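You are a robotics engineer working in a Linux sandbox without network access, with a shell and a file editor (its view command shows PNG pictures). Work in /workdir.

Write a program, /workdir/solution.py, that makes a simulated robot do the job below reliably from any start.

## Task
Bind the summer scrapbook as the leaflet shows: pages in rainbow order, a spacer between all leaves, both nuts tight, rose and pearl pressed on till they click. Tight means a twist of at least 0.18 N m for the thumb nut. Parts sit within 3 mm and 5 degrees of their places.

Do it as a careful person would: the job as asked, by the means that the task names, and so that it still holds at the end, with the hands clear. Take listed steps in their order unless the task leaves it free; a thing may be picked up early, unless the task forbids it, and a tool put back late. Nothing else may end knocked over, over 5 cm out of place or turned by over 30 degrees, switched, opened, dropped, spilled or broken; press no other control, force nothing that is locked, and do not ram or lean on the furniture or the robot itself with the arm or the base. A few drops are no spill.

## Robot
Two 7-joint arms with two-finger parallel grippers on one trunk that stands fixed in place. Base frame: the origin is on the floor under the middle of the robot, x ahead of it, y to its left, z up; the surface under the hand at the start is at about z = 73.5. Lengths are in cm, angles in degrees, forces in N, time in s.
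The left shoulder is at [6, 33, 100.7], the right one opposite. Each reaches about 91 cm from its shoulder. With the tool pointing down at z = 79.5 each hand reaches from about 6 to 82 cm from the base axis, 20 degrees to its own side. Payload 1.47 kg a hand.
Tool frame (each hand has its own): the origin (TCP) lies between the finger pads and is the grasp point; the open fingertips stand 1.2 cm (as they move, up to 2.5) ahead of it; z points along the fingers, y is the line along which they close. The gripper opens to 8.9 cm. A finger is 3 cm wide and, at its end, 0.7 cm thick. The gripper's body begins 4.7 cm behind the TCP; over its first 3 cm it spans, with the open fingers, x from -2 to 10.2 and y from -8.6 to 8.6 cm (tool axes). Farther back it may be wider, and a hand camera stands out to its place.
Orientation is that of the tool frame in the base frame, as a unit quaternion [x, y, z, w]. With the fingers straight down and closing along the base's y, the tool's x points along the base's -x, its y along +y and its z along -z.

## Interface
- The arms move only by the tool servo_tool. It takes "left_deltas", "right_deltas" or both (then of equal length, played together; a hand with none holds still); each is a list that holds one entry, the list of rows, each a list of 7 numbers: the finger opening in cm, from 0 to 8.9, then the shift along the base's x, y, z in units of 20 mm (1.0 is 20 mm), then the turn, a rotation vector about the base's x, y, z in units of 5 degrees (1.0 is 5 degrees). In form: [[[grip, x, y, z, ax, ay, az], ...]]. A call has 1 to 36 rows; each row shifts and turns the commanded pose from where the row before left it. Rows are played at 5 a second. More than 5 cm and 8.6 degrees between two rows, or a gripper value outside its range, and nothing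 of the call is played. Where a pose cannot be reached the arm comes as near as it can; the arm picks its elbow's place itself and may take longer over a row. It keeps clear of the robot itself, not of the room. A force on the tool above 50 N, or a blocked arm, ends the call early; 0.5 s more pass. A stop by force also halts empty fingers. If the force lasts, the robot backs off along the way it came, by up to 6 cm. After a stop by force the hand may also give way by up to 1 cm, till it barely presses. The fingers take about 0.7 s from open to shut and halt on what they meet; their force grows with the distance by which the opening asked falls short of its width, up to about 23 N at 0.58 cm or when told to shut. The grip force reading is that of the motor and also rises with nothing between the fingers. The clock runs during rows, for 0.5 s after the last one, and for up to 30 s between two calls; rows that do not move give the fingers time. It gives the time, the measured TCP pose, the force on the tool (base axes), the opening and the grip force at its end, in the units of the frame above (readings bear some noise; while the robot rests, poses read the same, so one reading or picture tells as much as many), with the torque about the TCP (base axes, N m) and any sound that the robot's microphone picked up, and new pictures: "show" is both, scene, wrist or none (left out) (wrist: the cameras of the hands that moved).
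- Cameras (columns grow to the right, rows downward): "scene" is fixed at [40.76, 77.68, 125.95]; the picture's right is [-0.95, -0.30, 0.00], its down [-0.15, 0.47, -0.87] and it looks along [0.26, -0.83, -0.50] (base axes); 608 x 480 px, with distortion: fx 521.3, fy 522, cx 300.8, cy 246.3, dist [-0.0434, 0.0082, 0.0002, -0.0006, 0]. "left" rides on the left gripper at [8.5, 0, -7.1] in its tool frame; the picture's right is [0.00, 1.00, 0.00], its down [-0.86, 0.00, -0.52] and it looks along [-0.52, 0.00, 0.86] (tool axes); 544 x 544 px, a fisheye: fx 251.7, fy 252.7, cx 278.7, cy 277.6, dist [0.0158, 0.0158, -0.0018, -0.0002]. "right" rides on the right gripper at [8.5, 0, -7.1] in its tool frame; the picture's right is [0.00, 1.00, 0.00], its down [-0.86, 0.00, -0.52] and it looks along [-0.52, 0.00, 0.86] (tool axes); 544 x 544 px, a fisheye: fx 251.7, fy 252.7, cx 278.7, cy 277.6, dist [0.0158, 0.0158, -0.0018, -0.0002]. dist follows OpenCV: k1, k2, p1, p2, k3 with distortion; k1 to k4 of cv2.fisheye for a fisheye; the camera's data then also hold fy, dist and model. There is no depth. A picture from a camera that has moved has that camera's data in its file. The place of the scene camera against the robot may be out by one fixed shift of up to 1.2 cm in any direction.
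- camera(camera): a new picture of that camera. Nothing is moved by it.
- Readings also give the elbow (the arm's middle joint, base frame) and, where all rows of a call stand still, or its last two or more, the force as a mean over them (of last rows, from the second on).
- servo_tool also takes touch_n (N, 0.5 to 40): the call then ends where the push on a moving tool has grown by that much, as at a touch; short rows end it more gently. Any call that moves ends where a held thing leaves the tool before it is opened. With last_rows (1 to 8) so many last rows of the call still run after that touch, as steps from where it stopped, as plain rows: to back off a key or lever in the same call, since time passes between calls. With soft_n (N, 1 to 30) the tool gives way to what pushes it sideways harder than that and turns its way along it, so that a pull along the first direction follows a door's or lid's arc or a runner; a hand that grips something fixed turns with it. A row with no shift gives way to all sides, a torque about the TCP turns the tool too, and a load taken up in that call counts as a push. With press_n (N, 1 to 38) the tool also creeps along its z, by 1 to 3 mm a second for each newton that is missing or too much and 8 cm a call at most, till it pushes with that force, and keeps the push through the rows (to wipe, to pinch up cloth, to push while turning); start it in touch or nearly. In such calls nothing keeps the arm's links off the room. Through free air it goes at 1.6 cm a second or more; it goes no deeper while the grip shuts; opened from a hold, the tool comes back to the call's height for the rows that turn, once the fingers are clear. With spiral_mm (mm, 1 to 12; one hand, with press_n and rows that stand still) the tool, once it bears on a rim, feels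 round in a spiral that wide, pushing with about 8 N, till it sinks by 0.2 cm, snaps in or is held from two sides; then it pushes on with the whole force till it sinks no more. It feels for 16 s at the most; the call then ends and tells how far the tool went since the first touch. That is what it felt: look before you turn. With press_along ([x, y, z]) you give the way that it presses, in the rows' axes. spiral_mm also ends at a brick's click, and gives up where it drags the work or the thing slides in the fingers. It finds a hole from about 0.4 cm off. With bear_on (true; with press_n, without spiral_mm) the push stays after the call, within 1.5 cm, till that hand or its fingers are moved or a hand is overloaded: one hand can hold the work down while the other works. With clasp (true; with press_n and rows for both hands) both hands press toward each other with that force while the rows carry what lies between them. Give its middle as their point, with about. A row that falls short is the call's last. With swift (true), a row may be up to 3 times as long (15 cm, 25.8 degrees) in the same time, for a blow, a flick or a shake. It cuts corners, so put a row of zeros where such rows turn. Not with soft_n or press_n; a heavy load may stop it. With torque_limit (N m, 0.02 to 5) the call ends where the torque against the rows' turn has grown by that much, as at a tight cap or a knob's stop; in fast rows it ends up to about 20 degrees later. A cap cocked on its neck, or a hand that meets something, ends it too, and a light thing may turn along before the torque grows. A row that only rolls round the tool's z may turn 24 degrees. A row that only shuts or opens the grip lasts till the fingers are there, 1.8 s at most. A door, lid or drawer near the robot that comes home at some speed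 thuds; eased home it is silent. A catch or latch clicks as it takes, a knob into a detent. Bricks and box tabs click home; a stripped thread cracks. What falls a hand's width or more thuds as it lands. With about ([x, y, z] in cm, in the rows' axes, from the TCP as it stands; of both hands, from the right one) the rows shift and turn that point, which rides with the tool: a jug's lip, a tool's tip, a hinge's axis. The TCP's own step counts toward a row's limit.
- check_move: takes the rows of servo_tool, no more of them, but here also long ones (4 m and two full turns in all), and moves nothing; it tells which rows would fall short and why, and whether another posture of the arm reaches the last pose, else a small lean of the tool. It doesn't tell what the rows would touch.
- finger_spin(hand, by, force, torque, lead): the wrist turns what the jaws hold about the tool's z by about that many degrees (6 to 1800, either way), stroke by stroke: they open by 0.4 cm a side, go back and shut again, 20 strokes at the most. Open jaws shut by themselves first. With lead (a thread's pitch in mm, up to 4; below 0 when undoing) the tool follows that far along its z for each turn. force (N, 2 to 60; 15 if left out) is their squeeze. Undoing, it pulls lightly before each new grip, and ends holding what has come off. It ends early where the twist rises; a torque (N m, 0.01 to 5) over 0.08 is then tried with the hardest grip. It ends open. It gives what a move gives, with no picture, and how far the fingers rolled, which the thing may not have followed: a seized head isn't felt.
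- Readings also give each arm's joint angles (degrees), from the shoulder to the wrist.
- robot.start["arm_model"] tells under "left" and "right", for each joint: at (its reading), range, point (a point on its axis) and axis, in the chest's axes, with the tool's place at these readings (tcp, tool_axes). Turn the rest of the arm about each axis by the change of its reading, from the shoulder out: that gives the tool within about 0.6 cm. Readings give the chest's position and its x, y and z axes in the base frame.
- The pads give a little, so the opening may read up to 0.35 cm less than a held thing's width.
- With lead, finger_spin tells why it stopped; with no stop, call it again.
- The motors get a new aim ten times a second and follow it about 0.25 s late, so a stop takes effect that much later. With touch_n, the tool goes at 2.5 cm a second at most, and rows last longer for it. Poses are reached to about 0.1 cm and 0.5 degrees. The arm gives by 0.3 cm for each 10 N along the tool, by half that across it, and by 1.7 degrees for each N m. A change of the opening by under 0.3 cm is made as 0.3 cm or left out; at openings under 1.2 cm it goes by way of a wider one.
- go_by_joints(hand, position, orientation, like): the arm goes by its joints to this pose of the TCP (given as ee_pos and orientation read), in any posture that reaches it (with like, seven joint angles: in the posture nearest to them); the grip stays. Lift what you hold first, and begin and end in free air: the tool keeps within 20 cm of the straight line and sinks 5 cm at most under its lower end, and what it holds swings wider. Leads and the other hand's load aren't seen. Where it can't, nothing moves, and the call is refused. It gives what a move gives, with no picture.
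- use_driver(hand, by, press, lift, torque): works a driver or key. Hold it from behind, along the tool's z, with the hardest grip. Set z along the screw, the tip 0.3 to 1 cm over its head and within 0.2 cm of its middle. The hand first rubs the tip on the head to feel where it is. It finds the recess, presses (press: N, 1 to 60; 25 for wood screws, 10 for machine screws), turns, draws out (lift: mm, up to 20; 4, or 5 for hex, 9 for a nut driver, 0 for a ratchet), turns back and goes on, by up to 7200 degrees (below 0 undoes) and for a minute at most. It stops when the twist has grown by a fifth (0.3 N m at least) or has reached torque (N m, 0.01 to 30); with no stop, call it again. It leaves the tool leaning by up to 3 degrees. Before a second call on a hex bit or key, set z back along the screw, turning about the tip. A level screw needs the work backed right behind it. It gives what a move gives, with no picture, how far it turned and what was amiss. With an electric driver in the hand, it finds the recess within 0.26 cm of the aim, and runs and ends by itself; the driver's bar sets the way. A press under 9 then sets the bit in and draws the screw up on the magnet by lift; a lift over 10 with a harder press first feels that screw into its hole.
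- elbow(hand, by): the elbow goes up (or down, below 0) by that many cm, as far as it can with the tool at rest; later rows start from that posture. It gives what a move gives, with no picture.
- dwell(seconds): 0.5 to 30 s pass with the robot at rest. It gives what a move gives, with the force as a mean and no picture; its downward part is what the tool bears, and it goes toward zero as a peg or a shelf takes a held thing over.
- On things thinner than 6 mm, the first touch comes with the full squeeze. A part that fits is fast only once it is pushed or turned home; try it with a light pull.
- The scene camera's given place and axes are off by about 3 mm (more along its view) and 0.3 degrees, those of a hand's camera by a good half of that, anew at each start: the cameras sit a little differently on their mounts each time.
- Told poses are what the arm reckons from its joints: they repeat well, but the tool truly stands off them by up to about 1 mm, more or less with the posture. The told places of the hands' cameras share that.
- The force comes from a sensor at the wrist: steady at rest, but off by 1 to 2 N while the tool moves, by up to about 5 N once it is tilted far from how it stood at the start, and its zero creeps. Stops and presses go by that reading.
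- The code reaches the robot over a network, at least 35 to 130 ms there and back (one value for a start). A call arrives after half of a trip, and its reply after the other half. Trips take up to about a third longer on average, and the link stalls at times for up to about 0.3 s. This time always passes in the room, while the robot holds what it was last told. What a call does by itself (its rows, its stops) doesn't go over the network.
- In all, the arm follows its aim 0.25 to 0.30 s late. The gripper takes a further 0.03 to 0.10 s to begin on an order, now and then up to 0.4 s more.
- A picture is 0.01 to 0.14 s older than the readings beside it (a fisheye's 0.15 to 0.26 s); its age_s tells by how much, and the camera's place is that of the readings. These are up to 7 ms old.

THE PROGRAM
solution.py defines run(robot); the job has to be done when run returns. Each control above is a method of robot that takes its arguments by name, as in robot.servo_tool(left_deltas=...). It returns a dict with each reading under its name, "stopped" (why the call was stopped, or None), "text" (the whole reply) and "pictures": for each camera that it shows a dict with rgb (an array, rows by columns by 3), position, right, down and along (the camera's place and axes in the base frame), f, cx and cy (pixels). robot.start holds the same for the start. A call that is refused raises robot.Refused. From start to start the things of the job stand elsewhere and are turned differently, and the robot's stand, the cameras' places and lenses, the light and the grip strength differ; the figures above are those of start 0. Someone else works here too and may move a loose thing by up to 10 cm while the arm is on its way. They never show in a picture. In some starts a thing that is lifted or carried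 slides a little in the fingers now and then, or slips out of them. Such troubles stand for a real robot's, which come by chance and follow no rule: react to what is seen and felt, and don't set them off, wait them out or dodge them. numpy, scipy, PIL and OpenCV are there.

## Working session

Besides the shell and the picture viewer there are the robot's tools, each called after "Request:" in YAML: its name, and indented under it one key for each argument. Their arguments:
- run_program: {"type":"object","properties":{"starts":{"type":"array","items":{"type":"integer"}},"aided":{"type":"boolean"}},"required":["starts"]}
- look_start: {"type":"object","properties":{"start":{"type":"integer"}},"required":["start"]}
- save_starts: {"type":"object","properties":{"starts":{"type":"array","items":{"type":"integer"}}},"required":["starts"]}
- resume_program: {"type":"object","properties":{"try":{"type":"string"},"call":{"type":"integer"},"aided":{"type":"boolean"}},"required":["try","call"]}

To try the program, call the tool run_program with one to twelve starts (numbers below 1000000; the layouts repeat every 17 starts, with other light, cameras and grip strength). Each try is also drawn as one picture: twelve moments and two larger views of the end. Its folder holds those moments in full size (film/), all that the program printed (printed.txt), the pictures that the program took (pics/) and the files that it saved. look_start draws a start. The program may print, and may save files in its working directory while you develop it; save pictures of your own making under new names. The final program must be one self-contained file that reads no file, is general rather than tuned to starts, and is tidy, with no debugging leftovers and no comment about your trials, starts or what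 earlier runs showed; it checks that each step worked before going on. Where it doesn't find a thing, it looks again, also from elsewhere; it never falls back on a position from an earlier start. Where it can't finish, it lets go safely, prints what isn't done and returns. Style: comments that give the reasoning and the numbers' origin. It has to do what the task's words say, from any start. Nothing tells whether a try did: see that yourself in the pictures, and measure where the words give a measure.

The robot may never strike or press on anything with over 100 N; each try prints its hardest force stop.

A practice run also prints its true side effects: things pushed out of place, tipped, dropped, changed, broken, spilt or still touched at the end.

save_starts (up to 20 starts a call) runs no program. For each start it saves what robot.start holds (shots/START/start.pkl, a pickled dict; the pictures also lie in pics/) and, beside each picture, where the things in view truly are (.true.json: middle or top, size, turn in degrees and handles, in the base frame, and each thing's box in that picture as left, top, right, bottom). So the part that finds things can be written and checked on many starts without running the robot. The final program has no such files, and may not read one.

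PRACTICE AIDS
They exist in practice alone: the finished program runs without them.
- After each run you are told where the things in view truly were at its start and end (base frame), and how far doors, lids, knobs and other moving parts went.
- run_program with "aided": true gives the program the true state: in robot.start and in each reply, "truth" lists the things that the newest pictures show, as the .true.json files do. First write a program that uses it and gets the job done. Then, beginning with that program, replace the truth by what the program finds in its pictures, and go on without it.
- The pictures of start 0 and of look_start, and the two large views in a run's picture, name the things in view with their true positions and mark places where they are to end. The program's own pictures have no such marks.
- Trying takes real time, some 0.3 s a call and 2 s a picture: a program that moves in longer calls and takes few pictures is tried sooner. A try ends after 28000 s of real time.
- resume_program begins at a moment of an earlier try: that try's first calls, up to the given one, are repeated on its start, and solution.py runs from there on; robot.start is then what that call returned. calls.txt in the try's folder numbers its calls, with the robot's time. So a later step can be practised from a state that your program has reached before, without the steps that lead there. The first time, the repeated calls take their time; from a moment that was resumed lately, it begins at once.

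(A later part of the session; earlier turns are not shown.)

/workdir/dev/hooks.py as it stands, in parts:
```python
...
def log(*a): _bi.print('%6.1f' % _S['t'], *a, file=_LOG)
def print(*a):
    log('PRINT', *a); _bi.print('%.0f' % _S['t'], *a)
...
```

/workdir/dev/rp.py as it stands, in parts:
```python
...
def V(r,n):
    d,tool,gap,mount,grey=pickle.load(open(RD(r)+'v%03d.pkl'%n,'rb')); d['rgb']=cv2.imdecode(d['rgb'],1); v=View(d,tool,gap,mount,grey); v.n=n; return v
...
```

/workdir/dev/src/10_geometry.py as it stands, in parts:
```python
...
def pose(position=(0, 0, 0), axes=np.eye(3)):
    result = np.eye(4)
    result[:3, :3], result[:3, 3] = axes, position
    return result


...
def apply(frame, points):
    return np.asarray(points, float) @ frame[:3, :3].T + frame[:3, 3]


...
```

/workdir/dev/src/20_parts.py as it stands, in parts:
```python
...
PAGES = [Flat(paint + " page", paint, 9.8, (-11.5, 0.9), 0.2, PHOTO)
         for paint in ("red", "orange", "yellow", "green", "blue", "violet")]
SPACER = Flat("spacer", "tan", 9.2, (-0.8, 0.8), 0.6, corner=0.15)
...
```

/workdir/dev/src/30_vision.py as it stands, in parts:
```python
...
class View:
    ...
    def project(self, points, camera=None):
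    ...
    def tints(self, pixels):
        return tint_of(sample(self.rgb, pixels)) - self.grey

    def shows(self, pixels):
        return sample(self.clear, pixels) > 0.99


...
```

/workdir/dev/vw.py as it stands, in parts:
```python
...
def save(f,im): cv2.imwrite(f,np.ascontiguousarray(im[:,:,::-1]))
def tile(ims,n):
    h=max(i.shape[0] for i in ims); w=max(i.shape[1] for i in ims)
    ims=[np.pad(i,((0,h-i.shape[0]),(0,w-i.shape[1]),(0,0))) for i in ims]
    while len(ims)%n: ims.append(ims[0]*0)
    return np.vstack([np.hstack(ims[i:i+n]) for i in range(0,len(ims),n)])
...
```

Request:
run_program:
  starts: [17,18,22,23,31,33]

```text
start 17: the program ran to its end; ended at 489 s after 258 calls; force stops 0; side effects: none; picture: runs/013_start17/film.png
truly, at the start (base frame, cm): spacer strip middle [67.5, 34.1, 75.5], turned -90.0 degrees; scrapbook page middle [53.5, 28.6, 75.7], turned -90.0 degrees; spacer strip middle [67.5, 30.5, 75.5], turned -90.0 degrees; scrapbook page middle [53.5, -20.4, 75.7], turned -90.0 degrees; spacer strip middle [67.5, 26.9, 75.5], turned -90.0 degrees; scrapbook page middle [53.5, 12.6, 75.7], turned -90.0 degrees; spacer strip middle [67.5, 23.3, 75.5], turned -90.0 degrees; scrapbook page middle [53.5, -36.4, 75.7], turned -90.0 degrees; spacer strip middle [67.5, -33.9, 75.5], turned -90.0 degrees; scrapbook page middle [53.0, -3.9, 75.7], turned -90.0 degrees; spacer strip middle [67.5, -37.5, 75.5], turned -90.0 degrees; scrapbook page middle [66.3, 12.6, 75.7], turned -90.0 degrees; spacer strip middle [67.5, -41.1, 75.5], turned -90.0 degrees; scrapbook front cover middle [71.4, -19.0, 75.8], turned 1.0 degrees; binding bar middle [67.5, -30.3, 75.4], turned -90.0 degrees; thumb nut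 middle [76.5, 26.5, 75.1], turned -90.0 degrees
truly, at the end (base frame, cm): scrapbook page middle [66.3, -3.8, 75.8], turned -90.0 degrees; scrapbook page middle [66.3, -3.8, 76.6], turned -90.0 degrees; spacer strip middle [66.3, 2.1, 76.7], turned -89.0 degrees; scrapbook page middle [53.5, 12.6, 75.7], turned -90.0 degrees; spacer strip middle [66.3, 2.1, 77.3], turned -90.0 degrees; scrapbook page middle [53.5, -36.4, 75.7], turned -90.0 degrees; spacer strip middle [66.3, 2.1, 77.9], turned -90.0 degrees; scrapbook page middle [53.0, -3.9, 75.7], turned -90.0 degrees; spacer strip middle [66.2, 2.1, 78.5], turned -90.0 degrees; scrapbook page middle [66.3, 12.6, 75.7], turned -90.0 degrees; spacer strip middle [66.2, 2.1, 79.1], turned -90.0 degrees; scrapbook front cover middle [71.4, -19.0, 75.8], turned 1.0 degrees; binding bar middle [67.5, -30.3, 75.4], turned -90.0 degrees; thumb nut middle [76.5, 26.5, 75.1], turned -90.0 degrees; thumb nut middle [76.5, 21.5, 75.1], turned -90.0 degrees; rose stud middle [75.8, -44.7, 75.1], turned -146.0 degrees
294 not seated spacer
331 not seated spacer
372 not seated spacer
409 not seated spacer
446 not seated spacer
487 the spacer is not where it was seen
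489 not seated spacer
489 Not done: the spacer is not in the book

start 18: the program ran to its end; ended at 101 s after 60 calls; force stops 0; side effects: none; picture: runs/013_start18/film.png
truly, at the start (base frame, cm): spacer strip middle [67.5, 39.1, 75.5], turned -90.0 degrees; scrapbook page middle [53.5, 33.6, 75.7], turned -90.0 degrees; spacer strip middle [67.5, 35.5, 75.5], turned -90.0 degrees; scrapbook page middle [53.5, -15.4, 75.7], turned -90.0 degrees; spacer strip middle [67.5, 31.9, 75.5], turned -90.0 degrees; scrapbook page middle [53.5, 17.6, 75.7], turned -90.0 degrees; spacer strip middle [67.5, 28.3, 75.5], turned -90.0 degrees; scrapbook page middle [53.5, -31.4, 75.7], turned -90.0 degrees; spacer strip middle [67.5, -28.9, 75.5], turned -90.0 degrees; scrapbook page middle [53.0, 1.1, 75.7], turned -90.0 degrees; spacer strip middle [67.5, -32.5, 75.5], turned -90.0 degrees; scrapbook page middle [66.3, 17.6, 75.7], turned -90.0 degrees; spacer strip middle [67.5, -36.1, 75.5], turned -90.0 degrees; scrapbook front cover middle [66.3, -15.0, 75.9], turned -90.0 degrees; binding bar middle [67.5, -25.3, 75.4], turned -90.0 degrees; thumb nut middle [75.2, 33.0, 75.1], turned 68.0 degrees
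truly, at the end (base frame, cm): spacer strip middle [67.5, 39.1, 75.5], turned -90.0 degrees; scrapbook page middle [53.5, 33.6, 75.7], turned -90.0 degrees; spacer strip middle [67.5, 35.5, 75.5], turned -90.0 degrees; scrapbook page middle [53.5, -15.4, 75.7], turned -90.0 degrees; spacer strip middle [67.5, 31.9, 75.5], turned -90.0 degrees; scrapbook page middle [53.5, 17.6, 75.7], turned -90.0 degrees; spacer strip middle [67.5, 28.3, 75.5], turned -90.0 degrees; scrapbook page middle [53.5, -31.4, 75.7], turned -90.0 degrees; spacer strip middle [67.5, -28.9, 75.5], turned -90.0 degrees; scrapbook page middle [53.0, 1.1, 75.7], turned -90.0 degrees; spacer strip middle [67.5, -32.5, 75.5], turned -90.0 degrees; scrapbook page middle [66.3, 17.6, 75.7], turned -90.0 degrees; spacer strip middle [67.5, -36.1, 75.5], turned -90.0 degrees; scrapbook front cover middle [66.3, -15.0, 75.9], turned -90.0 degrees; binding bar middle [67.5, -25.3, 75.4], turned -90.0 degrees; thumb nut middle [75.2, 33.0, 75.1], turned 68.0 degrees
101 Not done: no violet page is to be seen

start 22: the program ran to its end; ended at 352 s after 188 calls; force stops 0; side effects: none; picture: runs/013_start22/film.png
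truly, at the start (base frame, cm): spacer strip middle [67.5, 29.1, 75.5], turned -90.0 degrees; scrapbook page middle [53.5, 23.6, 75.7], turned -90.0 degrees; spacer strip middle [67.5, 25.5, 75.5], turned -90.0 degrees; scrapbook page middle [53.5, -25.4, 75.7], turned -90.0 degrees; spacer strip middle [67.5, 21.9, 75.5], turned -90.0 degrees; scrapbook page middle [53.5, 7.6, 75.7], turned -90.0 degrees; spacer strip middle [67.5, 18.3, 75.5], turned -90.0 degrees; scrapbook page middle [53.5, -41.4, 75.7], turned -90.0 degrees; spacer strip middle [67.5, -38.9, 75.5], turned -90.0 degrees; scrapbook page middle [53.0, -8.9, 75.7], turned -90.0 degrees; spacer strip middle [67.5, -42.5, 75.5], turned -90.0 degrees; scrapbook page middle [66.3, 7.6, 75.7], turned -90.0 degrees; spacer strip middle [67.5, -46.1, 75.5], turned -90.0 degrees; scrapbook front cover middle [69.7, -26.1, 75.9], turned 161.0 degrees; binding bar middle [67.5, -35.3, 75.4], turned -90.0 degrees; thumb nut middle [75.5, 20.5, 75.1], turned -22.0 degrees
truly, at the end (base frame, cm): spacer strip middle [67.5, 29.1, 75.5], turned -90.0 degrees; scrapbook page middle [66.3, -9.0, 75.8], turned -90.0 degrees; spacer strip middle [67.5, 25.5, 75.5], turned -90.0 degrees; scrapbook page middle [66.3, -9.0, 76.6], turned -90.0 degrees; spacer strip middle [67.5, 21.9, 75.5], turned -90.0 degrees; scrapbook page middle [53.5, 7.6, 75.7], turned -90.0 degrees; spacer strip middle [67.5, 18.3, 75.5], turned -90.0 degrees; scrapbook page middle [53.5, -41.4, 75.7], turned -90.0 degrees; spacer strip middle [66.3, -3.0, 75.1], turned -90.0 degrees; scrapbook page middle [53.0, -8.9, 75.7], turned -90.0 degrees; scrapbook page middle [66.3, 7.6, 75.7], turned -90.0 degrees; spacer strip middle [66.3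, -3.0, 76.7], turned -90.0 degrees; scrapbook front cover middle [69.7, -26.1, 75.9], turned 161.0 degrees; binding bar middle [67.5, -35.3, 75.4], turned -90.0 degrees; thumb nut middle [75.5, 20.5, 75.1], turned -22.0 degrees; thumb nut middle [75.3, 15.1, 75.1], turned -48.0 degrees
278 not seated spacer
314 the spacer is not where it was seen
316 not seated spacer
323 the spacer has moved
325 not seated spacer
332 the spacer has moved
334 not seated spacer
341 the spacer has moved
343 not seated spacer
350 the spacer has moved
352 not seated spacer
352 Not done: the spacer is not in the book

start 23: the program ran to its end; ended at 660 s after 362 calls; force stops 0; side effects: none; picture: runs/013_start23/film.png
truly, at the start (base frame, cm): spacer strip middle [67.5, 19.1, 75.5], turned -90.0 degrees; scrapbook page middle [53.5, 13.6, 75.7], turned -90.0 degrees; spacer strip middle [67.5, 15.5, 75.5], turned -90.0 degrees; scrapbook page middle [53.5, -35.4, 75.7], turned -90.0 degrees; spacer strip middle [67.5, 11.9, 75.5], turned -90.0 degrees; scrapbook page middle [53.5, -2.4, 75.7], turned -90.0 degrees; spacer strip middle [67.5, 8.3, 75.5], turned -90.0 degrees; scrapbook page middle [53.5, -51.4, 75.7], turned -90.0 degrees; spacer strip middle [67.5, -48.9, 75.5], turned -90.0 degrees; scrapbook page middle [53.0, -18.9, 75.7], turned -90.0 degrees; spacer strip middle [67.5, -52.5, 75.5], turned -90.0 degrees; scrapbook page middle [66.3, -2.4, 75.7], turned -90.0 degrees; spacer strip middle [67.5, -56.1, 75.5], turned -90.0 degrees; scrapbook front cover middle [66.3, -35.0, 75.9], turned -90.0 degrees; binding bar middle [67.5, -45.3, 75.4], turned -90.0 degrees; thumb nut middle [76.5, 11.5, 75.1], turned -90.0 degrees
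truly, at the end (base frame, cm): scrapbook page middle [66.3, -19.0, 75.8], turned -90.0 degrees; scrapbook page middle [66.3, -18.9, 76.6], turned -89.0 degrees; spacer strip middle [66.2, -13.0, 76.7], turned -89.0 degrees; scrapbook page middle [66.3, -19.0, 77.4], turned -90.0 degrees; spacer strip middle [66.2, -13.1, 77.5], turned -90.0 degrees; scrapbook page middle [66.3, -19.0, 78.2], turned -90.0 degrees; scrapbook page middle [66.3, -19.0, 78.9], turned -90.0 degrees; scrapbook page middle [66.3, -18.9, 79.7], turned -89.0 degrees; scrapbook front cover middle [66.2, -18.5, 80.8], turned -90.0 degrees; binding bar middle [66.3, -13.0, 80.7], turned -89.0 degrees; thumb nut middle [76.5, 11.5, 75.1], turned -90.0 degrees; thumb nut middle [76.5, 6.5, 75.1], turned -90.0 degrees; rose stud middle [74.0, -30.1, 75.1], turned -179.0 degrees; pearl stud middle [68.2, -62.4, 74.2], turned 147.0 degrees; blue shorts middle [64.7, 43.4, 76.7], its own corners (two of the hem, then the upper outer ends) [[60.2, 44.8, 73.6], [61.5, 32.1, 73.6], [72.4, 31.7, 74.1], [74.8, 44.7, 73.8]], the middle of its top edge [67.3, 35.7, 73.6], 19% lying open
623 the binding bar is not where it was seen
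625 not seated binding bar

start 31: the program ran to its end; ended at 359 s after 183 calls; force stops 0; side effects: none; picture: runs/013_start31/film.png
truly, at the start (base frame, cm): spacer strip middle [67.5, 29.1, 75.5], turned -90.0 degrees; scrapbook page middle [53.5, 23.6, 75.7], turned -90.0 degrees; spacer strip middle [67.5, 25.5, 75.5], turned -90.0 degrees; scrapbook page middle [53.5, -25.4, 75.7], turned -90.0 degrees; spacer strip middle [67.5, 21.9, 75.5], turned -90.0 degrees; scrapbook page middle [53.5, 7.6, 75.7], turned -90.0 degrees; spacer strip middle [67.5, 18.3, 75.5], turned -90.0 degrees; scrapbook page middle [53.5, -41.4, 75.7], turned -90.0 degrees; spacer strip middle [67.5, -38.9, 75.5], turned -90.0 degrees; scrapbook page middle [53.0, -8.9, 75.7], turned -90.0 degrees; spacer strip middle [67.5, -42.5, 75.5], turned -90.0 degrees; scrapbook page middle [66.3, 7.6, 75.7], turned -90.0 degrees; spacer strip middle [67.5, -46.1, 75.5], turned -90.0 degrees; scrapbook front cover middle [66.3, -25.0, 75.9], turned -90.0 degrees; binding bar middle [67.5, -35.3, 75.4], turned -90.0 degrees; thumb nut middle [76.5, 21.5, 75.1], turned -90.0 degrees
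truly, at the end (base frame, cm): scrapbook page middle [66.3, -8.8, 75.8], turned -90.0 degrees; spacer strip middle [66.3, -2.9, 75.9], turned -90.0 degrees; scrapbook page middle [66.3, -8.3, 79.2], turned -89.0 degrees; spacer strip middle [67.5, 21.9, 75.5], turned -90.0 degrees; scrapbook page middle [53.5, 7.6, 75.7], turned -90.0 degrees; spacer strip middle [67.5, 18.3, 75.5], turned -90.0 degrees; scrapbook page middle [53.5, -41.4, 75.7], turned -90.0 degrees; spacer strip middle [67.5, -38.9, 75.5], turned -90.0 degrees; scrapbook page middle [53.0, -8.9, 75.7], turned -90.0 degrees; spacer strip middle [67.5, -42.5, 75.5], turned -90.0 degrees; scrapbook page middle [66.3, 7.6, 75.7], turned -90.0 degrees; spacer strip middle [67.5, -46.1, 75.5], turned -90.0 degrees; scrapbook front cover middle [66.3, -25.0, 75.9], turned -90.0 degrees; binding bar middle [67.5, -35.3, 75.4], turned -90.0 degrees; thumb nut middle [76.5, 21.5, 75.1], turned -90.0 degrees; thumb nut middle [76.5, 16.5, 75.1], turned -90.0 degrees
237 the right hand was stopped: stopped in row 3 (right hand): the held thing left the tool; the commanded pose is now the measured one
242 not seated orange page
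276 the orange page is not where it was seen
278 not seated orange page
280 the orange page is not where it was seen
282 not seated orange page
316 the orange page is not where it was seen
318 not seated orange page
320 the orange page is not where it was seen
322 not seated orange page
356 the orange page is not where it was seen
359 not seated orange page
359 Not done: the orange page is not in the book

start 33: the program ran to its end; ended at 519 s after 282 calls; force stops 0; side effects: none; picture: runs/013_start33/film.png
truly, at the start (base frame, cm): spacer strip middle [72.5, 29.1, 75.5], turned -90.0 degrees; scrapbook page middle [58.5, 23.6, 75.7], turned -90.0 degrees; spacer strip middle [72.5, 25.5, 75.5], turned -90.0 degrees; scrapbook page middle [58.5, -25.4, 75.7], turned -90.0 degrees; spacer strip middle [72.5, 21.9, 75.5], turned -90.0 degrees; scrapbook page middle [58.5, 7.6, 75.7], turned -90.0 degrees; spacer strip middle [72.5, 18.3, 75.5], turned -90.0 degrees; scrapbook page middle [58.5, -41.4, 75.7], turned -90.0 degrees; spacer strip middle [72.5, -38.9, 75.5], turned -90.0 degrees; scrapbook page middle [58.0, -8.9, 75.7], turned -90.0 degrees; spacer strip middle [72.5, -42.5, 75.5], turned -90.0 degrees; scrapbook page middle [71.3, 7.6, 75.7], turned -90.0 degrees; spacer strip middle [72.5, -46.1, 75.5], turned -90.0 degrees; scrapbook front cover middle [71.3, -25.0, 75.9], turned -90.0 degrees; binding bar middle [72.5, -35.3, 75.4], turned -90.0 degrees; thumb nut middle [81.5, 21.5, 75.1], turned -90.0 degrees
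truly, at the end (base frame, cm): scrapbook page middle [71.3, -8.7, 76.0], turned -88.0 degrees; spacer strip middle [71.2, -2.8, 76.1], turned -88.0 degrees; scrapbook page middle [71.3, -8.7, 76.8], turned -89.0 degrees; spacer strip middle [71.2, -2.8, 76.9], turned -89.0 degrees; scrapbook page middle [58.5, 7.6, 75.7], turned -90.0 degrees; spacer strip middle [71.1, -2.8, 77.5], turned -89.0 degrees; scrapbook page middle [58.5, -41.4, 75.7], turned -90.0 degrees; spacer strip middle [71.1, -2.8, 78.1], turned -89.0 degrees; scrapbook page middle [58.0, -8.9, 75.7], turned -90.0 degrees; spacer strip middle [71.1, -2.8, 78.7], turned -89.0 degrees; scrapbook page middle [71.3, 7.6, 75.7], turned -90.0 degrees; spacer strip middle [71.1, -2.8, 79.3], turned -89.0 degrees; scrapbook front cover middle [71.3, -25.0, 75.9], turned -90.0 degrees; binding bar middle [72.5, -35.3, 75.4], turned -90.0 degrees; thumb nut middle [81.5, 21.5, 75.1], turned -90.0 degrees; thumb nut middle [81.5, 16.5, 75.1], turned -90.0 degrees
314 not seated spacer
370 not seated spacer
411 not seated spacer
447 not seated spacer
484 not seated spacer
517 the spacer is not where it was seen
519 not seated spacer
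519 Not done: the spacer is not in the book
```

```bash
cd /workdir/dev && cat > lg.sh <<'E'
#!/bin/bash
# lg.sh run from_t to_t [grep]
awk -v a=$2 -v b=$3 '$1>=a && $1<=b' /workdir/runs/$1/log.txt | grep -v "look v\|send_home" | grep -E "${4:-.}" | sed -E 's/STOP stopped in row [0-9]+ \([a-z]+ hand\): the (.{14}).*/STOP \1/; s/ e\[[^]]*\]\[[^]]*\]//; s/ +/ /g; s/\[ /[/g' | cut -c1-${W:-175}
E
chmod +x lg.sh; ./lg.sh 013_start22 270 326 "fit|spot|PRINT"; ./lg.sh 013_start22 0 90 "spot spacer"; ./lg.sh 013_start31 225 280 "fit|spot|PRINT|thread"; grep "look v" ../runs/013_start31/log.txt | awk '$1>236&&$1<280'; python -c "
exec(open('rp.py').read())
for r in (17,18,22,23,31,33): print(r,[V('013_start%d'%r,i).grey for i in (0,2)])
"
```

```text
 277.7 fit55 spacer recognise<is_seated [39] [65.96 -2.95 77.97] rv[-0.2 0.7] yaw 0.2 d [-0.29 -0.05 0.94] [-0.2 0.7 -0.2] sup 0.89 weak 0.89 vis 1.00 paint 0.86 0.33
 277.7 PRINT not seated spacer
 297.5 spot spacer 40 ['[67.5 18.3 75.7] 0.28', '[67.5 21.9 75.6] 0.29', '[67.5 25.5 75.7] 0.29', '[67.5 29.1 75.7] 0.26', '[67.5 21.9 75.6] 0.29', '[67.5 18.3 75.6] 0.28', '[
 297.5 spot spacer 41 ['[67.5 18.4 75.7] 0.27', '[67.5 25.6 75.7] 0.25', '[67.5 22. 75.7] 0.25', '[67.5 18.4 75.6] 0.27', '[67.5 25.7 75.6] 0.25', '[67.5 22. 75.6] 0.25', '[67
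 297.5 spot spacer 42 ['[66.2 -2.8 76.8] 0.84', '[66.2 -1.1 74.2] 0.66', '[66.2 -2.9 76.9] 0.84', '[66.2 -3. 77. ] 0.83'] 3.4s
 314.1 fit56 spacer recognise<inspect [44] [66.25 -1.35 75.78] rv[1.7 -1.4] yaw 0.1 d [0.04 -0.23 1.54] [-0.1 -0.1 1.2] sup 0.69 weak 0.50 vis 1.00 paint 0.03 0.47
 314.1 PRINT the spacer is not where it was seen
 315.9 fit57 spacer recognise<is_seated [45] [65.89 -2.92 77.81] rv[-0.2 0.4] yaw 0.2 d [-0.36 -0.01 0.78] [-0.2 0.4 -0.2] sup 0.91 weak 0.91 vis 1.00 paint 0.86 0.35
 315.9 PRINT not seated spacer
 317.3 fit58 spacer recognise<inspect [46] [66.3 -2.9 77.06] rv[0.2 0.5] yaw 0.2 d [0.07 0.04 0.16] [0.1 0.5 0.1] sup 0.88 weak 0.75 vis 1.00 paint 0.89 0.34
 322.7 fit59 spacer recognise<pick_up [47] [66.38 -2.97 77.14] rv[0. -0.6] yaw 0.2 d [0.08 -0.07 0.09] [0. -0.6 -0. ] sup 0.85 weak 0.75 vis 1.00 paint 0.40 0.26
 322.7 PRINT the spacer has moved
 325.1 fit60 spacer recognise<is_seated [48] [65.95 -2.93 77.9 ] rv[-0.7 0.7] yaw 0.1 d [-0.3 -0.02 0.87] [-0.7 0.7 -0.2] sup 0.92 weak 0.92 vis 1.00 paint 0.84 0.36
 325.1 PRINT not seated spacer
 80.8 spot spacer 0 ['[67.8 21.9 75.9] 0.30', '[67.8 25.5 75.9] 0.30', '[67.8 18.3 75.9] 0.27', '[67.8 29.1 75.9] 0.27'] 0.8s
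 80.8 spot spacer 1 ['[67.7 25.6 75.8] 0.26', '[67.8 18.4 75.8] 0.27', '[67.8 22. 75.8] 0.27', '[67.7 29.2 75.8] 0.24'] 0.8s
 80.8 spot spacer 3 ['[67.7 -38.8 75.5] 0.97', '[67.7 -42.4 75.7] 0.96', '[67.7 -46.1 75.6] 0.96'] 0.8s
 225.7 fit35 orange page recognise<pick_up [31] [53.5 -19.5 75.47] rv[0.2 -0.3] yaw -0.0 d [-0.06 0.04 -0.12] [0.2 -0.3 0. ] sup 1.00 weak 1.00 vis 0.82 paint 0.78 0.10
 225.7 fit36 orange page pick_up<bind [30, 31] [53.56 -19.54 75.52] rv[0.1 -0.6] yaw -0.0 d [-0.01 0.01 -0.07] [0.1 -0.6 0. ] sup 0.97 weak 0.97 vis 0.90 paint 0.86 0.04
 234.2 fit37 orange page remeasure<sight_posts [32] [-0.04 -6.85 1.97] rv[-0.2 -0. ] yaw -0.3 d [0.03 0.1 -0.04] [-0.1 -0. 0. ] sup 0.96 weak 0.94 vis 0.65 paint 0.75 0.07
 234.2 fit38 orange page remeasure<sight_posts [32] [-0.04 -6.85 1.97] rv[-0.2 -0. ] yaw -0.3 d [0.03 0.1 -0.04] [-0. -0. 0.] sup 0.96 weak 0.94 vis 0.65 paint 0.75 0.07
 234.2 fit39 orange page remeasure<sight_posts [32] [-0.04 -6.85 1.97] rv[-0.2 -0. ] yaw -0.3 d [0.03 0.1 -0.04] [-0. -0. 0.] sup 0.95 weak 0.93 vis 0.65 paint 0.75 0.07
 234.2 fit40 posts sight_posts<thread [32] [66.32 -2.95 74.85] rv[0. -0.] yaw 0.0 d [0.03 -0. 0. ] [0. -0. -0.] sup 0.83 weak 0.74 vis 1.00 
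 236.3 #121 R move<thread [66.36 -9.82 84.84] rv[0.3 -0. ] yaw -0.5 F [0.0, 0.1, -0.3] Tz 0.0 gap 7.0 19.7 
 236.3 fit41 orange page remeasure<thread [33] [-0.06 -6.87 2.01] rv[-0.2 0.1] yaw -0.2 d [-0.02 -0.02 0.04] [-0. 0.1 0.1] sup 0.98 weak 0.98 vis 0.65 paint 0.71 0.05
 236.3 fit42 orange page remeasure<thread [33] [-0.06 -6.87 2.01] rv[-0.2 0.2] yaw -0.2 d [-0.02 -0.02 0.04] [-0. 0.2 0.1] sup 0.98 weak 0.98 vis 0.65 paint 0.71 0.05
 236.3 fit43 orange page remeasure<thread [33] [-0.07 -6.87 2.01] rv[-0.2 0.2] yaw -0.2 d [-0.02 -0.03 0.04] [-0.1 0.2 0.1] sup 0.97 weak 0.96 vis 0.65 paint 0.71 0.05
 237.4 #123 R move<thread [66.38 -9.83 84.49] rv[0.3 -0. ] yaw 0.0 F [0.1, -0.1, 0.3] Tz 0.0 gap 6.21 0.0 STOP held thing lef
 237.4 PRINT the right hand was stopped: stopped in row 3 (right hand): the held thing left the tool; the commanded pose is now the measured one
 241.6 fit44 orange page recognise<is_seated [34] [66.28 -2.18 76.15] rv[-10.9 -0.1] yaw 0.4 d [-0.04 0.77 -0.31] [-10.9 -0. 0.3] sup 0.44 weak 0.35 vis 1.00 paint 0.78 0.47
 241.6 PRINT not seated orange page
 260.4 spot orange page 36 ['[65.3 -9.3 74.9] 0.35'] 3.8s
 260.4 spot orange page 37 ['[66.6 2.8 76.8] 0.23'] 3.7s
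 275.7 fit45 orange page recognise<inspect [39] [71.25 -8.88 73.81] rv[-7.1 7.3] yaw -90.9 d [0.6 0.4 -1.09] [-5.4 7.4 -1.4] sup 0.30 weak 0.15 vis 1.00 paint 0.40 0.42
 275.7 PRINT the orange page is not where it was seen
 277.9 fit46 orange page recognise<is_seated [40] [66.31 -2.18 76.22] rv[-10.5 -0.3] yaw 0.3 d [-0.01 0.76 -0.24] [-10.5 -0.3 0.3] sup 0.40 weak 0.24 vis 1.00 paint 0.79 0.47
 277.9 PRINT not seated orange page
 279.7 fit47 orange page recognise<inspect [41] [66.54 -2.42 76.98] rv[6. -8.6] yaw 177.6 d [0.06 0.04 0.57] [1.4 -2.8 -0.3] sup 0.45 weak 0.25 vis 1.00 paint 0.04 0.02
 279.7 PRINT the orange page is not where it was seen
 236.3   look v033 thread<bind
 241.6   look v034 look_down<is_seated
 248.5   look v035 survey<lead
 250.8   look v036 survey<lead
 258.2   look v037 survey<lead
 260.4   look v038 survey<lead
 275.7   look v039 look_down<inspect
 277.9   look v040 look_down<is_seated
 279.7   look v041 look_down<inspect
17 [array([-0.  ,  0.  ,  4.61], dtype=float32), array([-0.02,  0.04,  4.21], dtype=float32)]
18 [array([ 0.04, -0.03,  4.63], dtype=float32), array([-0.01,  0.01,  4.6 ], dtype=float32)]
22 [array([ 0.  , -0.05,  4.62], dtype=float32), array([ 0.02, -0.  ,  4.59], dtype=float32)]
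23 [array([ 0.05, -0.05,  4.57], dtype=float32), array([-0.01, -0.  ,  4.5 ], dtype=float32)]
31 [array([-0.03, -0.03,  4.59], dtype=float32), array([ 0.01, -0.05,  4.58], dtype=float32)]
33 [array([ 0.  , -0.01,  4.91], dtype=float32), array([-0.06,  0.05,  4.66], dtype=float32)]
```

```bash
cd /workdir/dev && python -c "
exec(open('rp.py').read())
ims=[np.asarray(V('013_start%d'%r,i).lens['rgb'])[:400] for r,i in ((18,1),(22,0),(22,3),(31,34),(31,39),(31,36))]
vw.save('../tmp/a.png',vw.tile(ims,3))
def t(r,n,sh,p):
    v=V('013_start%d'%r,n); px=v.project(apply(pose(p),sh.face))[:,None]; return np.median(v.tints(px)[v.shows(px)],0)
for r,oy in ((17,-5),(18,0),(22,-10),(23,-20),(31,-10)):
  print(r,'vio',t(r,1,PAGES[5],[66.3,23.5+oy,75.5]),'red',t(r,0,PAGES[0],[53.5,39.5+oy,75.5]),'yel',t(r,1,PAGES[0],[53.5,23.5+oy,75.5]),'blue',t(r,2,PAGES[0],[53,7+oy,75.5]),'spL',t(r,0,SPACER,[67.5,31.9+oy,75.8]),'spR',t(r,3,SPACER,[67.5,-32.5+oy,75.8]))
"
```

```text
17 vio [0.18 0.31 0.26] red [ 0.71 -0.03 -0.09] yel [ 0.11 -0.57  0.37] blue [-0.26  0.31  0.15] spL [ 0.23 -0.3   0.15] spR [ 0.24 -0.3   0.12]
18 vio [ 0.14  0.39 -0.03] red [ 0.71  0.02 -0.33] yel [ 0.08 -0.52  0.08] blue [-0.31  0.39 -0.05] spL [ 0.19 -0.22 -0.14] spR [ 0.17 -0.21 -0.05]
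22 vio [0.13 0.4  0.07] red [ 0.71  0.04 -0.03] yel [ 0.05 -0.49  0.25] blue [-0.23  0.3   0.08] spL [ 0.18 -0.22  0.13] spR [ 0.24 -0.32  0.25]
23 vio [0.17 0.35 0.22] red [ 0.74  0.01 -0.  ] yel [ 0.08 -0.51  0.39] blue [-0.23  0.28  0.1 ] spL [ 0.15 -0.14 -0.08] spR [ 0.24 -0.31  0.21]
31 vio [0.19 0.29 0.26] red [ 0.76 -0.05  0.03] yel [ 0.12 -0.56  0.4 ] blue [-0.23  0.29  0.1 ] spL [ 0.23 -0.27  0.21] spR [ 0.24 -0.31  0.21]
```

View /workdir/tmp/a.png

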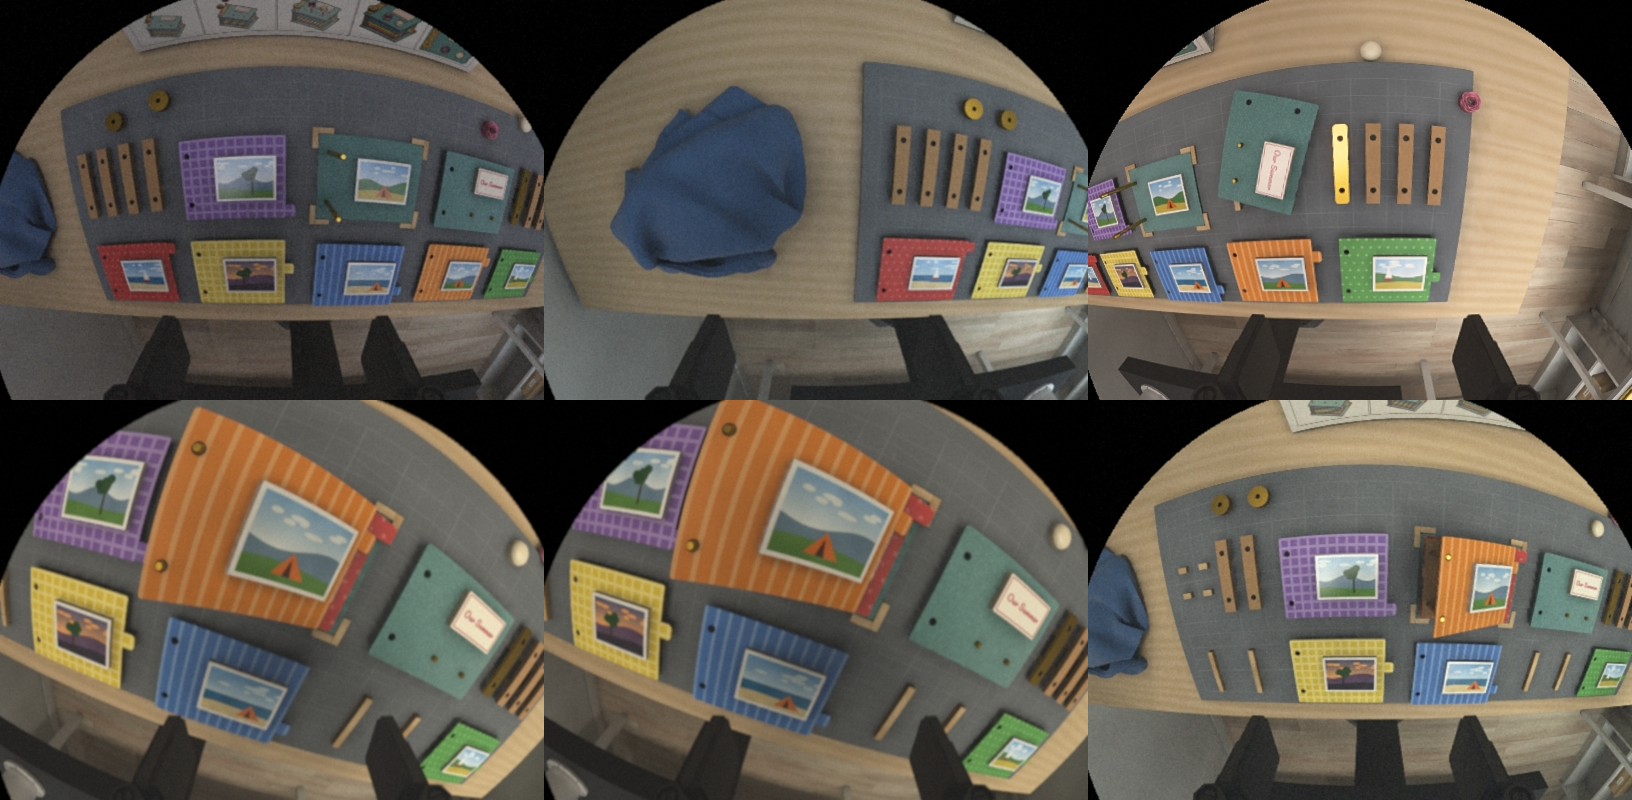

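```bash
cd /workdir/dev && cat > st.py <<'E'
import sys,re,glob
for r in sorted(sum([glob.glob('/workdir/runs/'+a) for a in sys.argv[1:]],[])):
    out=[];cur=None;weak=[]
    for l in open(r+'/log.txt'):
        if '=====' in l: cur=[l.split()[2][:2],'']; out.append(cur)
        if 'feel<thread' in l:
            m=re.search(r'e\[\s*\S+\s+\S+\s+([-0-9.]+)',l); cur[1]+=('T' if float(m.group(1))>1.1 else 'l') if 'STOP' in l else '.'
        if 'left the tool' in l and cur: cur[1]+='!'
        m=re.search(r'gap ([0-9.]+) ([0-9.]+)',l)
        if m and 3<float(m.group(2))<(18.5 if float(m.group(1))<4 else 24): weak.append((l.split()[0],m.group(1),m.group(2)))
    print(r.split('/')[-1],' '.join(a+':'+b for a,b in out),weak[:6])
E
python st.py '01[23]_*'; ./lg.sh 013_start33 100 200 "thread|lower|release|posts s|is_seated \[" | grep -v remeasure | sed -E 's/ Tz.*gap [0-9.]+ [0-9.]+//; s/weak.*//'
```

```text
012_start1 sp:T..l re:... sp:llllll... or:TT... sp:..l ye:... sp:ll... gr:!!... sp:..l bl:Tllllllllllll []
012_start10 sp:ll..l re:Tlll... sp:l... or:lllll... sp:l..l ye:T..l sp:... gr:... sp:lllllll.ll bl:TT..l sp:..l vi:llllllllllll... sp:!! []
013_start17 sp:. re:l. sp:l. or:. sp:l..... []
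013_start18  []
013_start22 sp:. re:l. sp:. or:. sp:. []
013_start23 sp:. re:. sp:. or:. sp:. ye:. sp:. gr:l. sp:. bl:l. sp:. vi:. sp:l. fr:l. bi:. [('149.7', '6.98', '22.5'), ('151.8', '6.98', '21.9'), ('154.8', '6.98', '21.8'), ('157.1', '6.98', '21.9'), ('158.6', '6.98', '22.2'), ('163.3', '6.98', '22.3')]
013_start31 sp:l. re:l. sp:. or:!! [('156.6', '7.0', '23.9'), ('229.8', '7.0', '19.9'), ('231.8', '7.0', '20.5'), ('234.2', '7.0', '20.3'), ('236.3', '7.0', '19.7')]
013_start33 sp:. re:. sp:. or:ll. sp:lllll.TTTTlll.... [('103.6', '1.6', '18.1'), ('109.3', '1.6', '18.3'), ('309.3', '1.6', '18.4'), ('325.8', '1.6', '18.0'), ('339.7', '1.6', '18.4'), ('354.4', '1.6', '18.4')]
 109.3 fit7 posts sight_posts<thread [17] [71.27 -2.92 74.82] rv[0. -0.] yaw 0.5 d [0.03 0.07 0. ] [0. -0. 0.3] sup 0.97 
 111.4 #51 L move<thread [70.93 -2.92 85.33] rv[0.1 -8.9] yaw 0.1 F [0.1, -0.2, 0.0] 
 112.8 #53 L move<thread [70.95 -2.88 84.91] rv[0.1 -8.9] yaw 0.1 F [0.0, 0.0, 0.3] 
 117.4 #54 L feel<thread [70.96 -2.9 82.86] rv[0.1 -8.9] yaw 0.1 F [-0.3, -0.3, 0.6] 
 121.5 #55 L feel<lower [70.91 -2.92 77.81] rv[0.1 -8.9] yaw 0.1 F [0.1, 0.0, 0.1] 
 122.7 #56 L feel<lower [70.93 -2.92 77.68] rv[0. -8.9] yaw 0.1 F [-0.1, 0.0, 0.9] STOP force on the t
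 123.9 #57 L grip<release [70.92 -2.92 77.68] rv[0.1 -8.9] yaw 0.1 F [-0.4, -0.4, 0.2] 
 125.8 #58 L move<release [70.98 -2.89 86.76] rv[0. -8.9] yaw 0.1 F [-0.2, 0.2, 0.1] 
 127.8 fit11 spacer recognise<is_seated [19] [71.31 -2.89 75.44] rv[-0. 0.3] yaw 0.4 d [0.04 0.04 0.02] [-0. 0.3 -0. ] sup 0.94 
 154.4 fit18 posts sight_posts<thread [22] [71.29 -2.93 74.82] rv[0. 0.] yaw 0.2 d [0.02 -0.01 -0. ] [0. 0. -0.2] sup 0.80 
 156.0 #73 R move<thread [71.27 -10.58 85.61] rv[18. 0.3] yaw 90.5 F [0.1, -0.5, 0.1] 
 157.3 #75 R move<thread [71.28 -10.57 85.2 ] rv[17.9 -0.3] yaw 90.1 F [0.1, -0.7, 0.0] 
 162.0 #76 R feel<thread [71.28 -10.53 83.2 ] rv[18. 0.2] yaw 90.5 F [0.2, -0.3, 0.0] 
 165.6 #77 R feel<lower [71.31 -10.57 78.68] rv[18. 0.2] yaw 90.5 F [-0.3, -0.5, 0.2] 
 167.4 #78 R feel<lower [71.31 -10.55 78.41] rv[18.1 0.2] yaw 90.5 F [0.3, -0.5, 0.6] STOP force on the t
 168.7 #79 R grip<release [71.31 -10.55 78.4 ] rv[18.1 0.2] yaw 90.5 F [0.1, -0.4, 0.5] 
 170.5 #80 R move<release [71.3 -10.54 86.75] rv[17.6 0.1] yaw 90.5 F [0.2, -0.4, 0.4] 
 173.5 fit22 red page recognise<is_seated [24] [71.25 -2.89 75.65] rv[-0.1 0.1] yaw 0.5 d [-0.04 0.04 0.03] [-0.1 0.1 0.2] sup 0.97 
 195.6 fit29 posts sight_posts<thread [27] [71.26 -2.88 74.82] rv[0. -0.] yaw 0.7 d [-0.03 0.05 0. ] [0. -0. 0.4] sup 0.90 
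 197.7 #95 L move<thread [70.84 -2.95 85.46] rv[0.3 -8.9] yaw 0.6 F [0.0, -0.3, 0.3] 
 199.1 #97 L move<thread [70.89 -2.85 85.06] rv[0.3 -8.9] yaw 0.6 F [-0.2, 0.0, 0.1] 
```

```bash
cd /workdir/dev && ./lg.sh 013_start33 236 372 "feel<thread|lower|release|posts s|is_seated \[" | grep -v remeasure | sed -E 's/ Tz.*gap [0-9.]+ [0-9.]+//; s/weak.*//; s/STOP.*/STOP/'
```

```text
 243.5 #120 R feel<thread [71.3 -9.83 83.01] rv[0. 0.2] yaw 0.0 F [-0.4, -0.5, 1.0] STOP
 246.5 #122 R feel<thread [71.22 -9.85 83. ] rv[-0.2 -0.1] yaw 0.6 F [0.1, -0.5, -0.3] STOP
 250.2 #124 R feel<thread [71.22 -9.8 82.46] rv[-0.2 -0.1] yaw 0.0 F [0.1, -0.4, -0.4] 
 253.4 #125 R feel<lower [71.19 -9.79 78.79] rv[-0.2 -0.1] yaw 0.0 F [0.2, -0.5, -0.1] 
 255.0 #126 R feel<lower [71.22 -9.79 78.42] rv[-0.2 -0.1] yaw 0.0 F [0.3, -0.4, 0.1] 
 256.2 #127 R grip<release [71.22 -9.79 78.42] rv[-0.2 -0.1] yaw 0.0 F [0.2, -0.3, -0.2] 
 258.0 #128 R move<release [71.23 -9.81 86.77] rv[-0.2 -0.1] yaw 0.0 F [0.1, -0.3, -0.3] 
 259.6 fit44 orange page recognise<is_seated [34] [71.25 -2.92 76.47] rv[-0. 0.1] yaw 0.1 d [-0.01 0.04 0.05] [-0. 0.1 -0.2] sup 0.99 
 281.5 fit51 posts sight_posts<thread [37] [71.21 -2.89 74.82] rv[0. 0.] yaw 0.7 d [-0.05 0.06 0. ] [0. -0. 0.4] sup 0.95 
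 289.1 #146 L feel<thread [70.81 -2.86 83.51] rv[-0.1 -9.2] yaw 0.4 F [0.6, -0.4, 0.2] STOP
 292.1 #148 L feel<thread [70.72 -2.89 83.41] rv[-0.1 -9.1] yaw 0.2 F [0.6, -0.8, -0.2] STOP
 295.0 #150 L feel<thread [70.74 -2.87 83.51] rv[0.1 -8.9] yaw 0.7 F [0.6, -1.1, 0.6] STOP
 297.9 #152 L feel<thread [70.74 -2.81 83.52] rv[-0.2 -8.9] yaw 0.1 F [-0.2, -1.7, 1.6] STOP
 301.0 #154 L feel<thread [70.78 -2.89 83.48] rv[0.3 -9.5] yaw 0.4 F [0.1, -0.3, 0.0] STOP
 304.6 #156 L feel<thread [70.79 -2.89 82.96] rv[-0.3 -8.8] yaw -0.4 F [0.1, -0.5, 0.3] 
 307.7 #157 L feel<lower [70.83 -2.93 79.45] rv[-0.3 -8.8] yaw -0.4 F [0.1, -0.4, 0.5] 
 309.3 #158 L feel<lower [70.84 -2.91 79.1 ] rv[-0.3 -8.9] yaw -0.4 F [0.3, -0.6, 0.9] 
 310.5 #159 L grip<release [70.86 -2.88 79.08] rv[-0.4 -8.8] yaw -0.2 F [1.0, 0.8, 1.9] 
 312.3 #160 L move<release [70.76 -2.91 86.72] rv[-0.4 -8.8] yaw -0.2 F [0.3, -0.4, 0.5] 
 314.1 fit55 spacer recognise<is_seated [39] [71.03 -2.91 78.19] rv[0.4 0.7] yaw 0.4 d [-0.18 -0.02 1.17] [0.4 0.7 -0.3] sup 0.93 
 330.6 fit62 posts sight_posts<thread [42] [71.2 -2.85 74.82] rv[0. -0.] yaw 0.6 d [-0.01 0.04 0. ] [-0. -0. -0.] sup 0.92 
 335.6 #176 L feel<thread [70.73 -2.87 84.44] rv[-0.1 -7.1] yaw 0.7 F [1.6, -1.3, -0.3] STOP
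 338.5 #178 L feel<thread [70.8 -2.85 84.32] rv[-0.1 -6.9] yaw 0.5 F [3.7, -2.4, 0.4] STOP
 342.4 #180 L feel<thread [70.7 -2.77 83.97] rv[0. -6.4] yaw 0.8 F [2.1, -1.4, 0.9] STOP
 345.3 #182 L feel<thread [70.58 -2.86 84.03] rv[0.5 -6.7] yaw 0.1 F [0.6, -1.8, 0.7] STOP
 349.0 #184 L feel<thread [70.7 -2.67 83.54] rv[-0.2 -6.5] yaw -0.2 F [0.2, -1.7, 1.1] STOP
 351.8 #186 L feel<thread [70.73 -2.68 83.55] rv[0. -7.] yaw 0.3 F [0.0, -1.9, 1.3] STOP
 354.4 #188 L feel<thread [70.86 -2.8 83.63] rv[0.2 -6.5] yaw 0.9 F [-0.1, -1.2, -0.7] STOP
 359.0 #190 L feel<thread [70.77 -2.87 82.65] rv[0.2 -7. ] yaw 1.4 F [0.3, -0.1, 0.4] 
 361.5 #191 L feel<lower [70.79 -2.79 80.41] rv[0.2 -6.9] yaw 1.3 F [1.6, -0.3, -0.1] STOP
 362.9 #192 L feel<lower [70.81 -2.88 80.23] rv[0.3 -7. ] yaw 1.4 F [0.4, 0.6, 1.7] STOP
 364.0 #193 L feel<lower [70.8 -2.89 80.21] rv[-0. -7.1] yaw 1.5 F [3.0, -0.8, 0.9] STOP
 365.5 #194 L feel<lower [70.81 -2.88 80.21] rv[0.1 -7.1] yaw 1.0 F [0.5, -0.1, 1.3] STOP
 366.7 #195 L grip<release [70.7 -2.87 80.21] rv[0.2 -6.7] yaw 1.1 F [0.3, -0.1, 0.3] 
 368.3 #196 L move<release [70.68 -2.86 86.78] rv[0.2 -6.7] yaw 1.1 F [0.1, -0.2, 0.2] 
 370.3 fit66 spacer recognise<is_seated [44] [71.03 -2.85 78.36] rv[-0.4 -0.6] yaw 1.6 d [-0.17 0. 1.34] [-0.4 -0.6 0.9] sup 0.97 
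```

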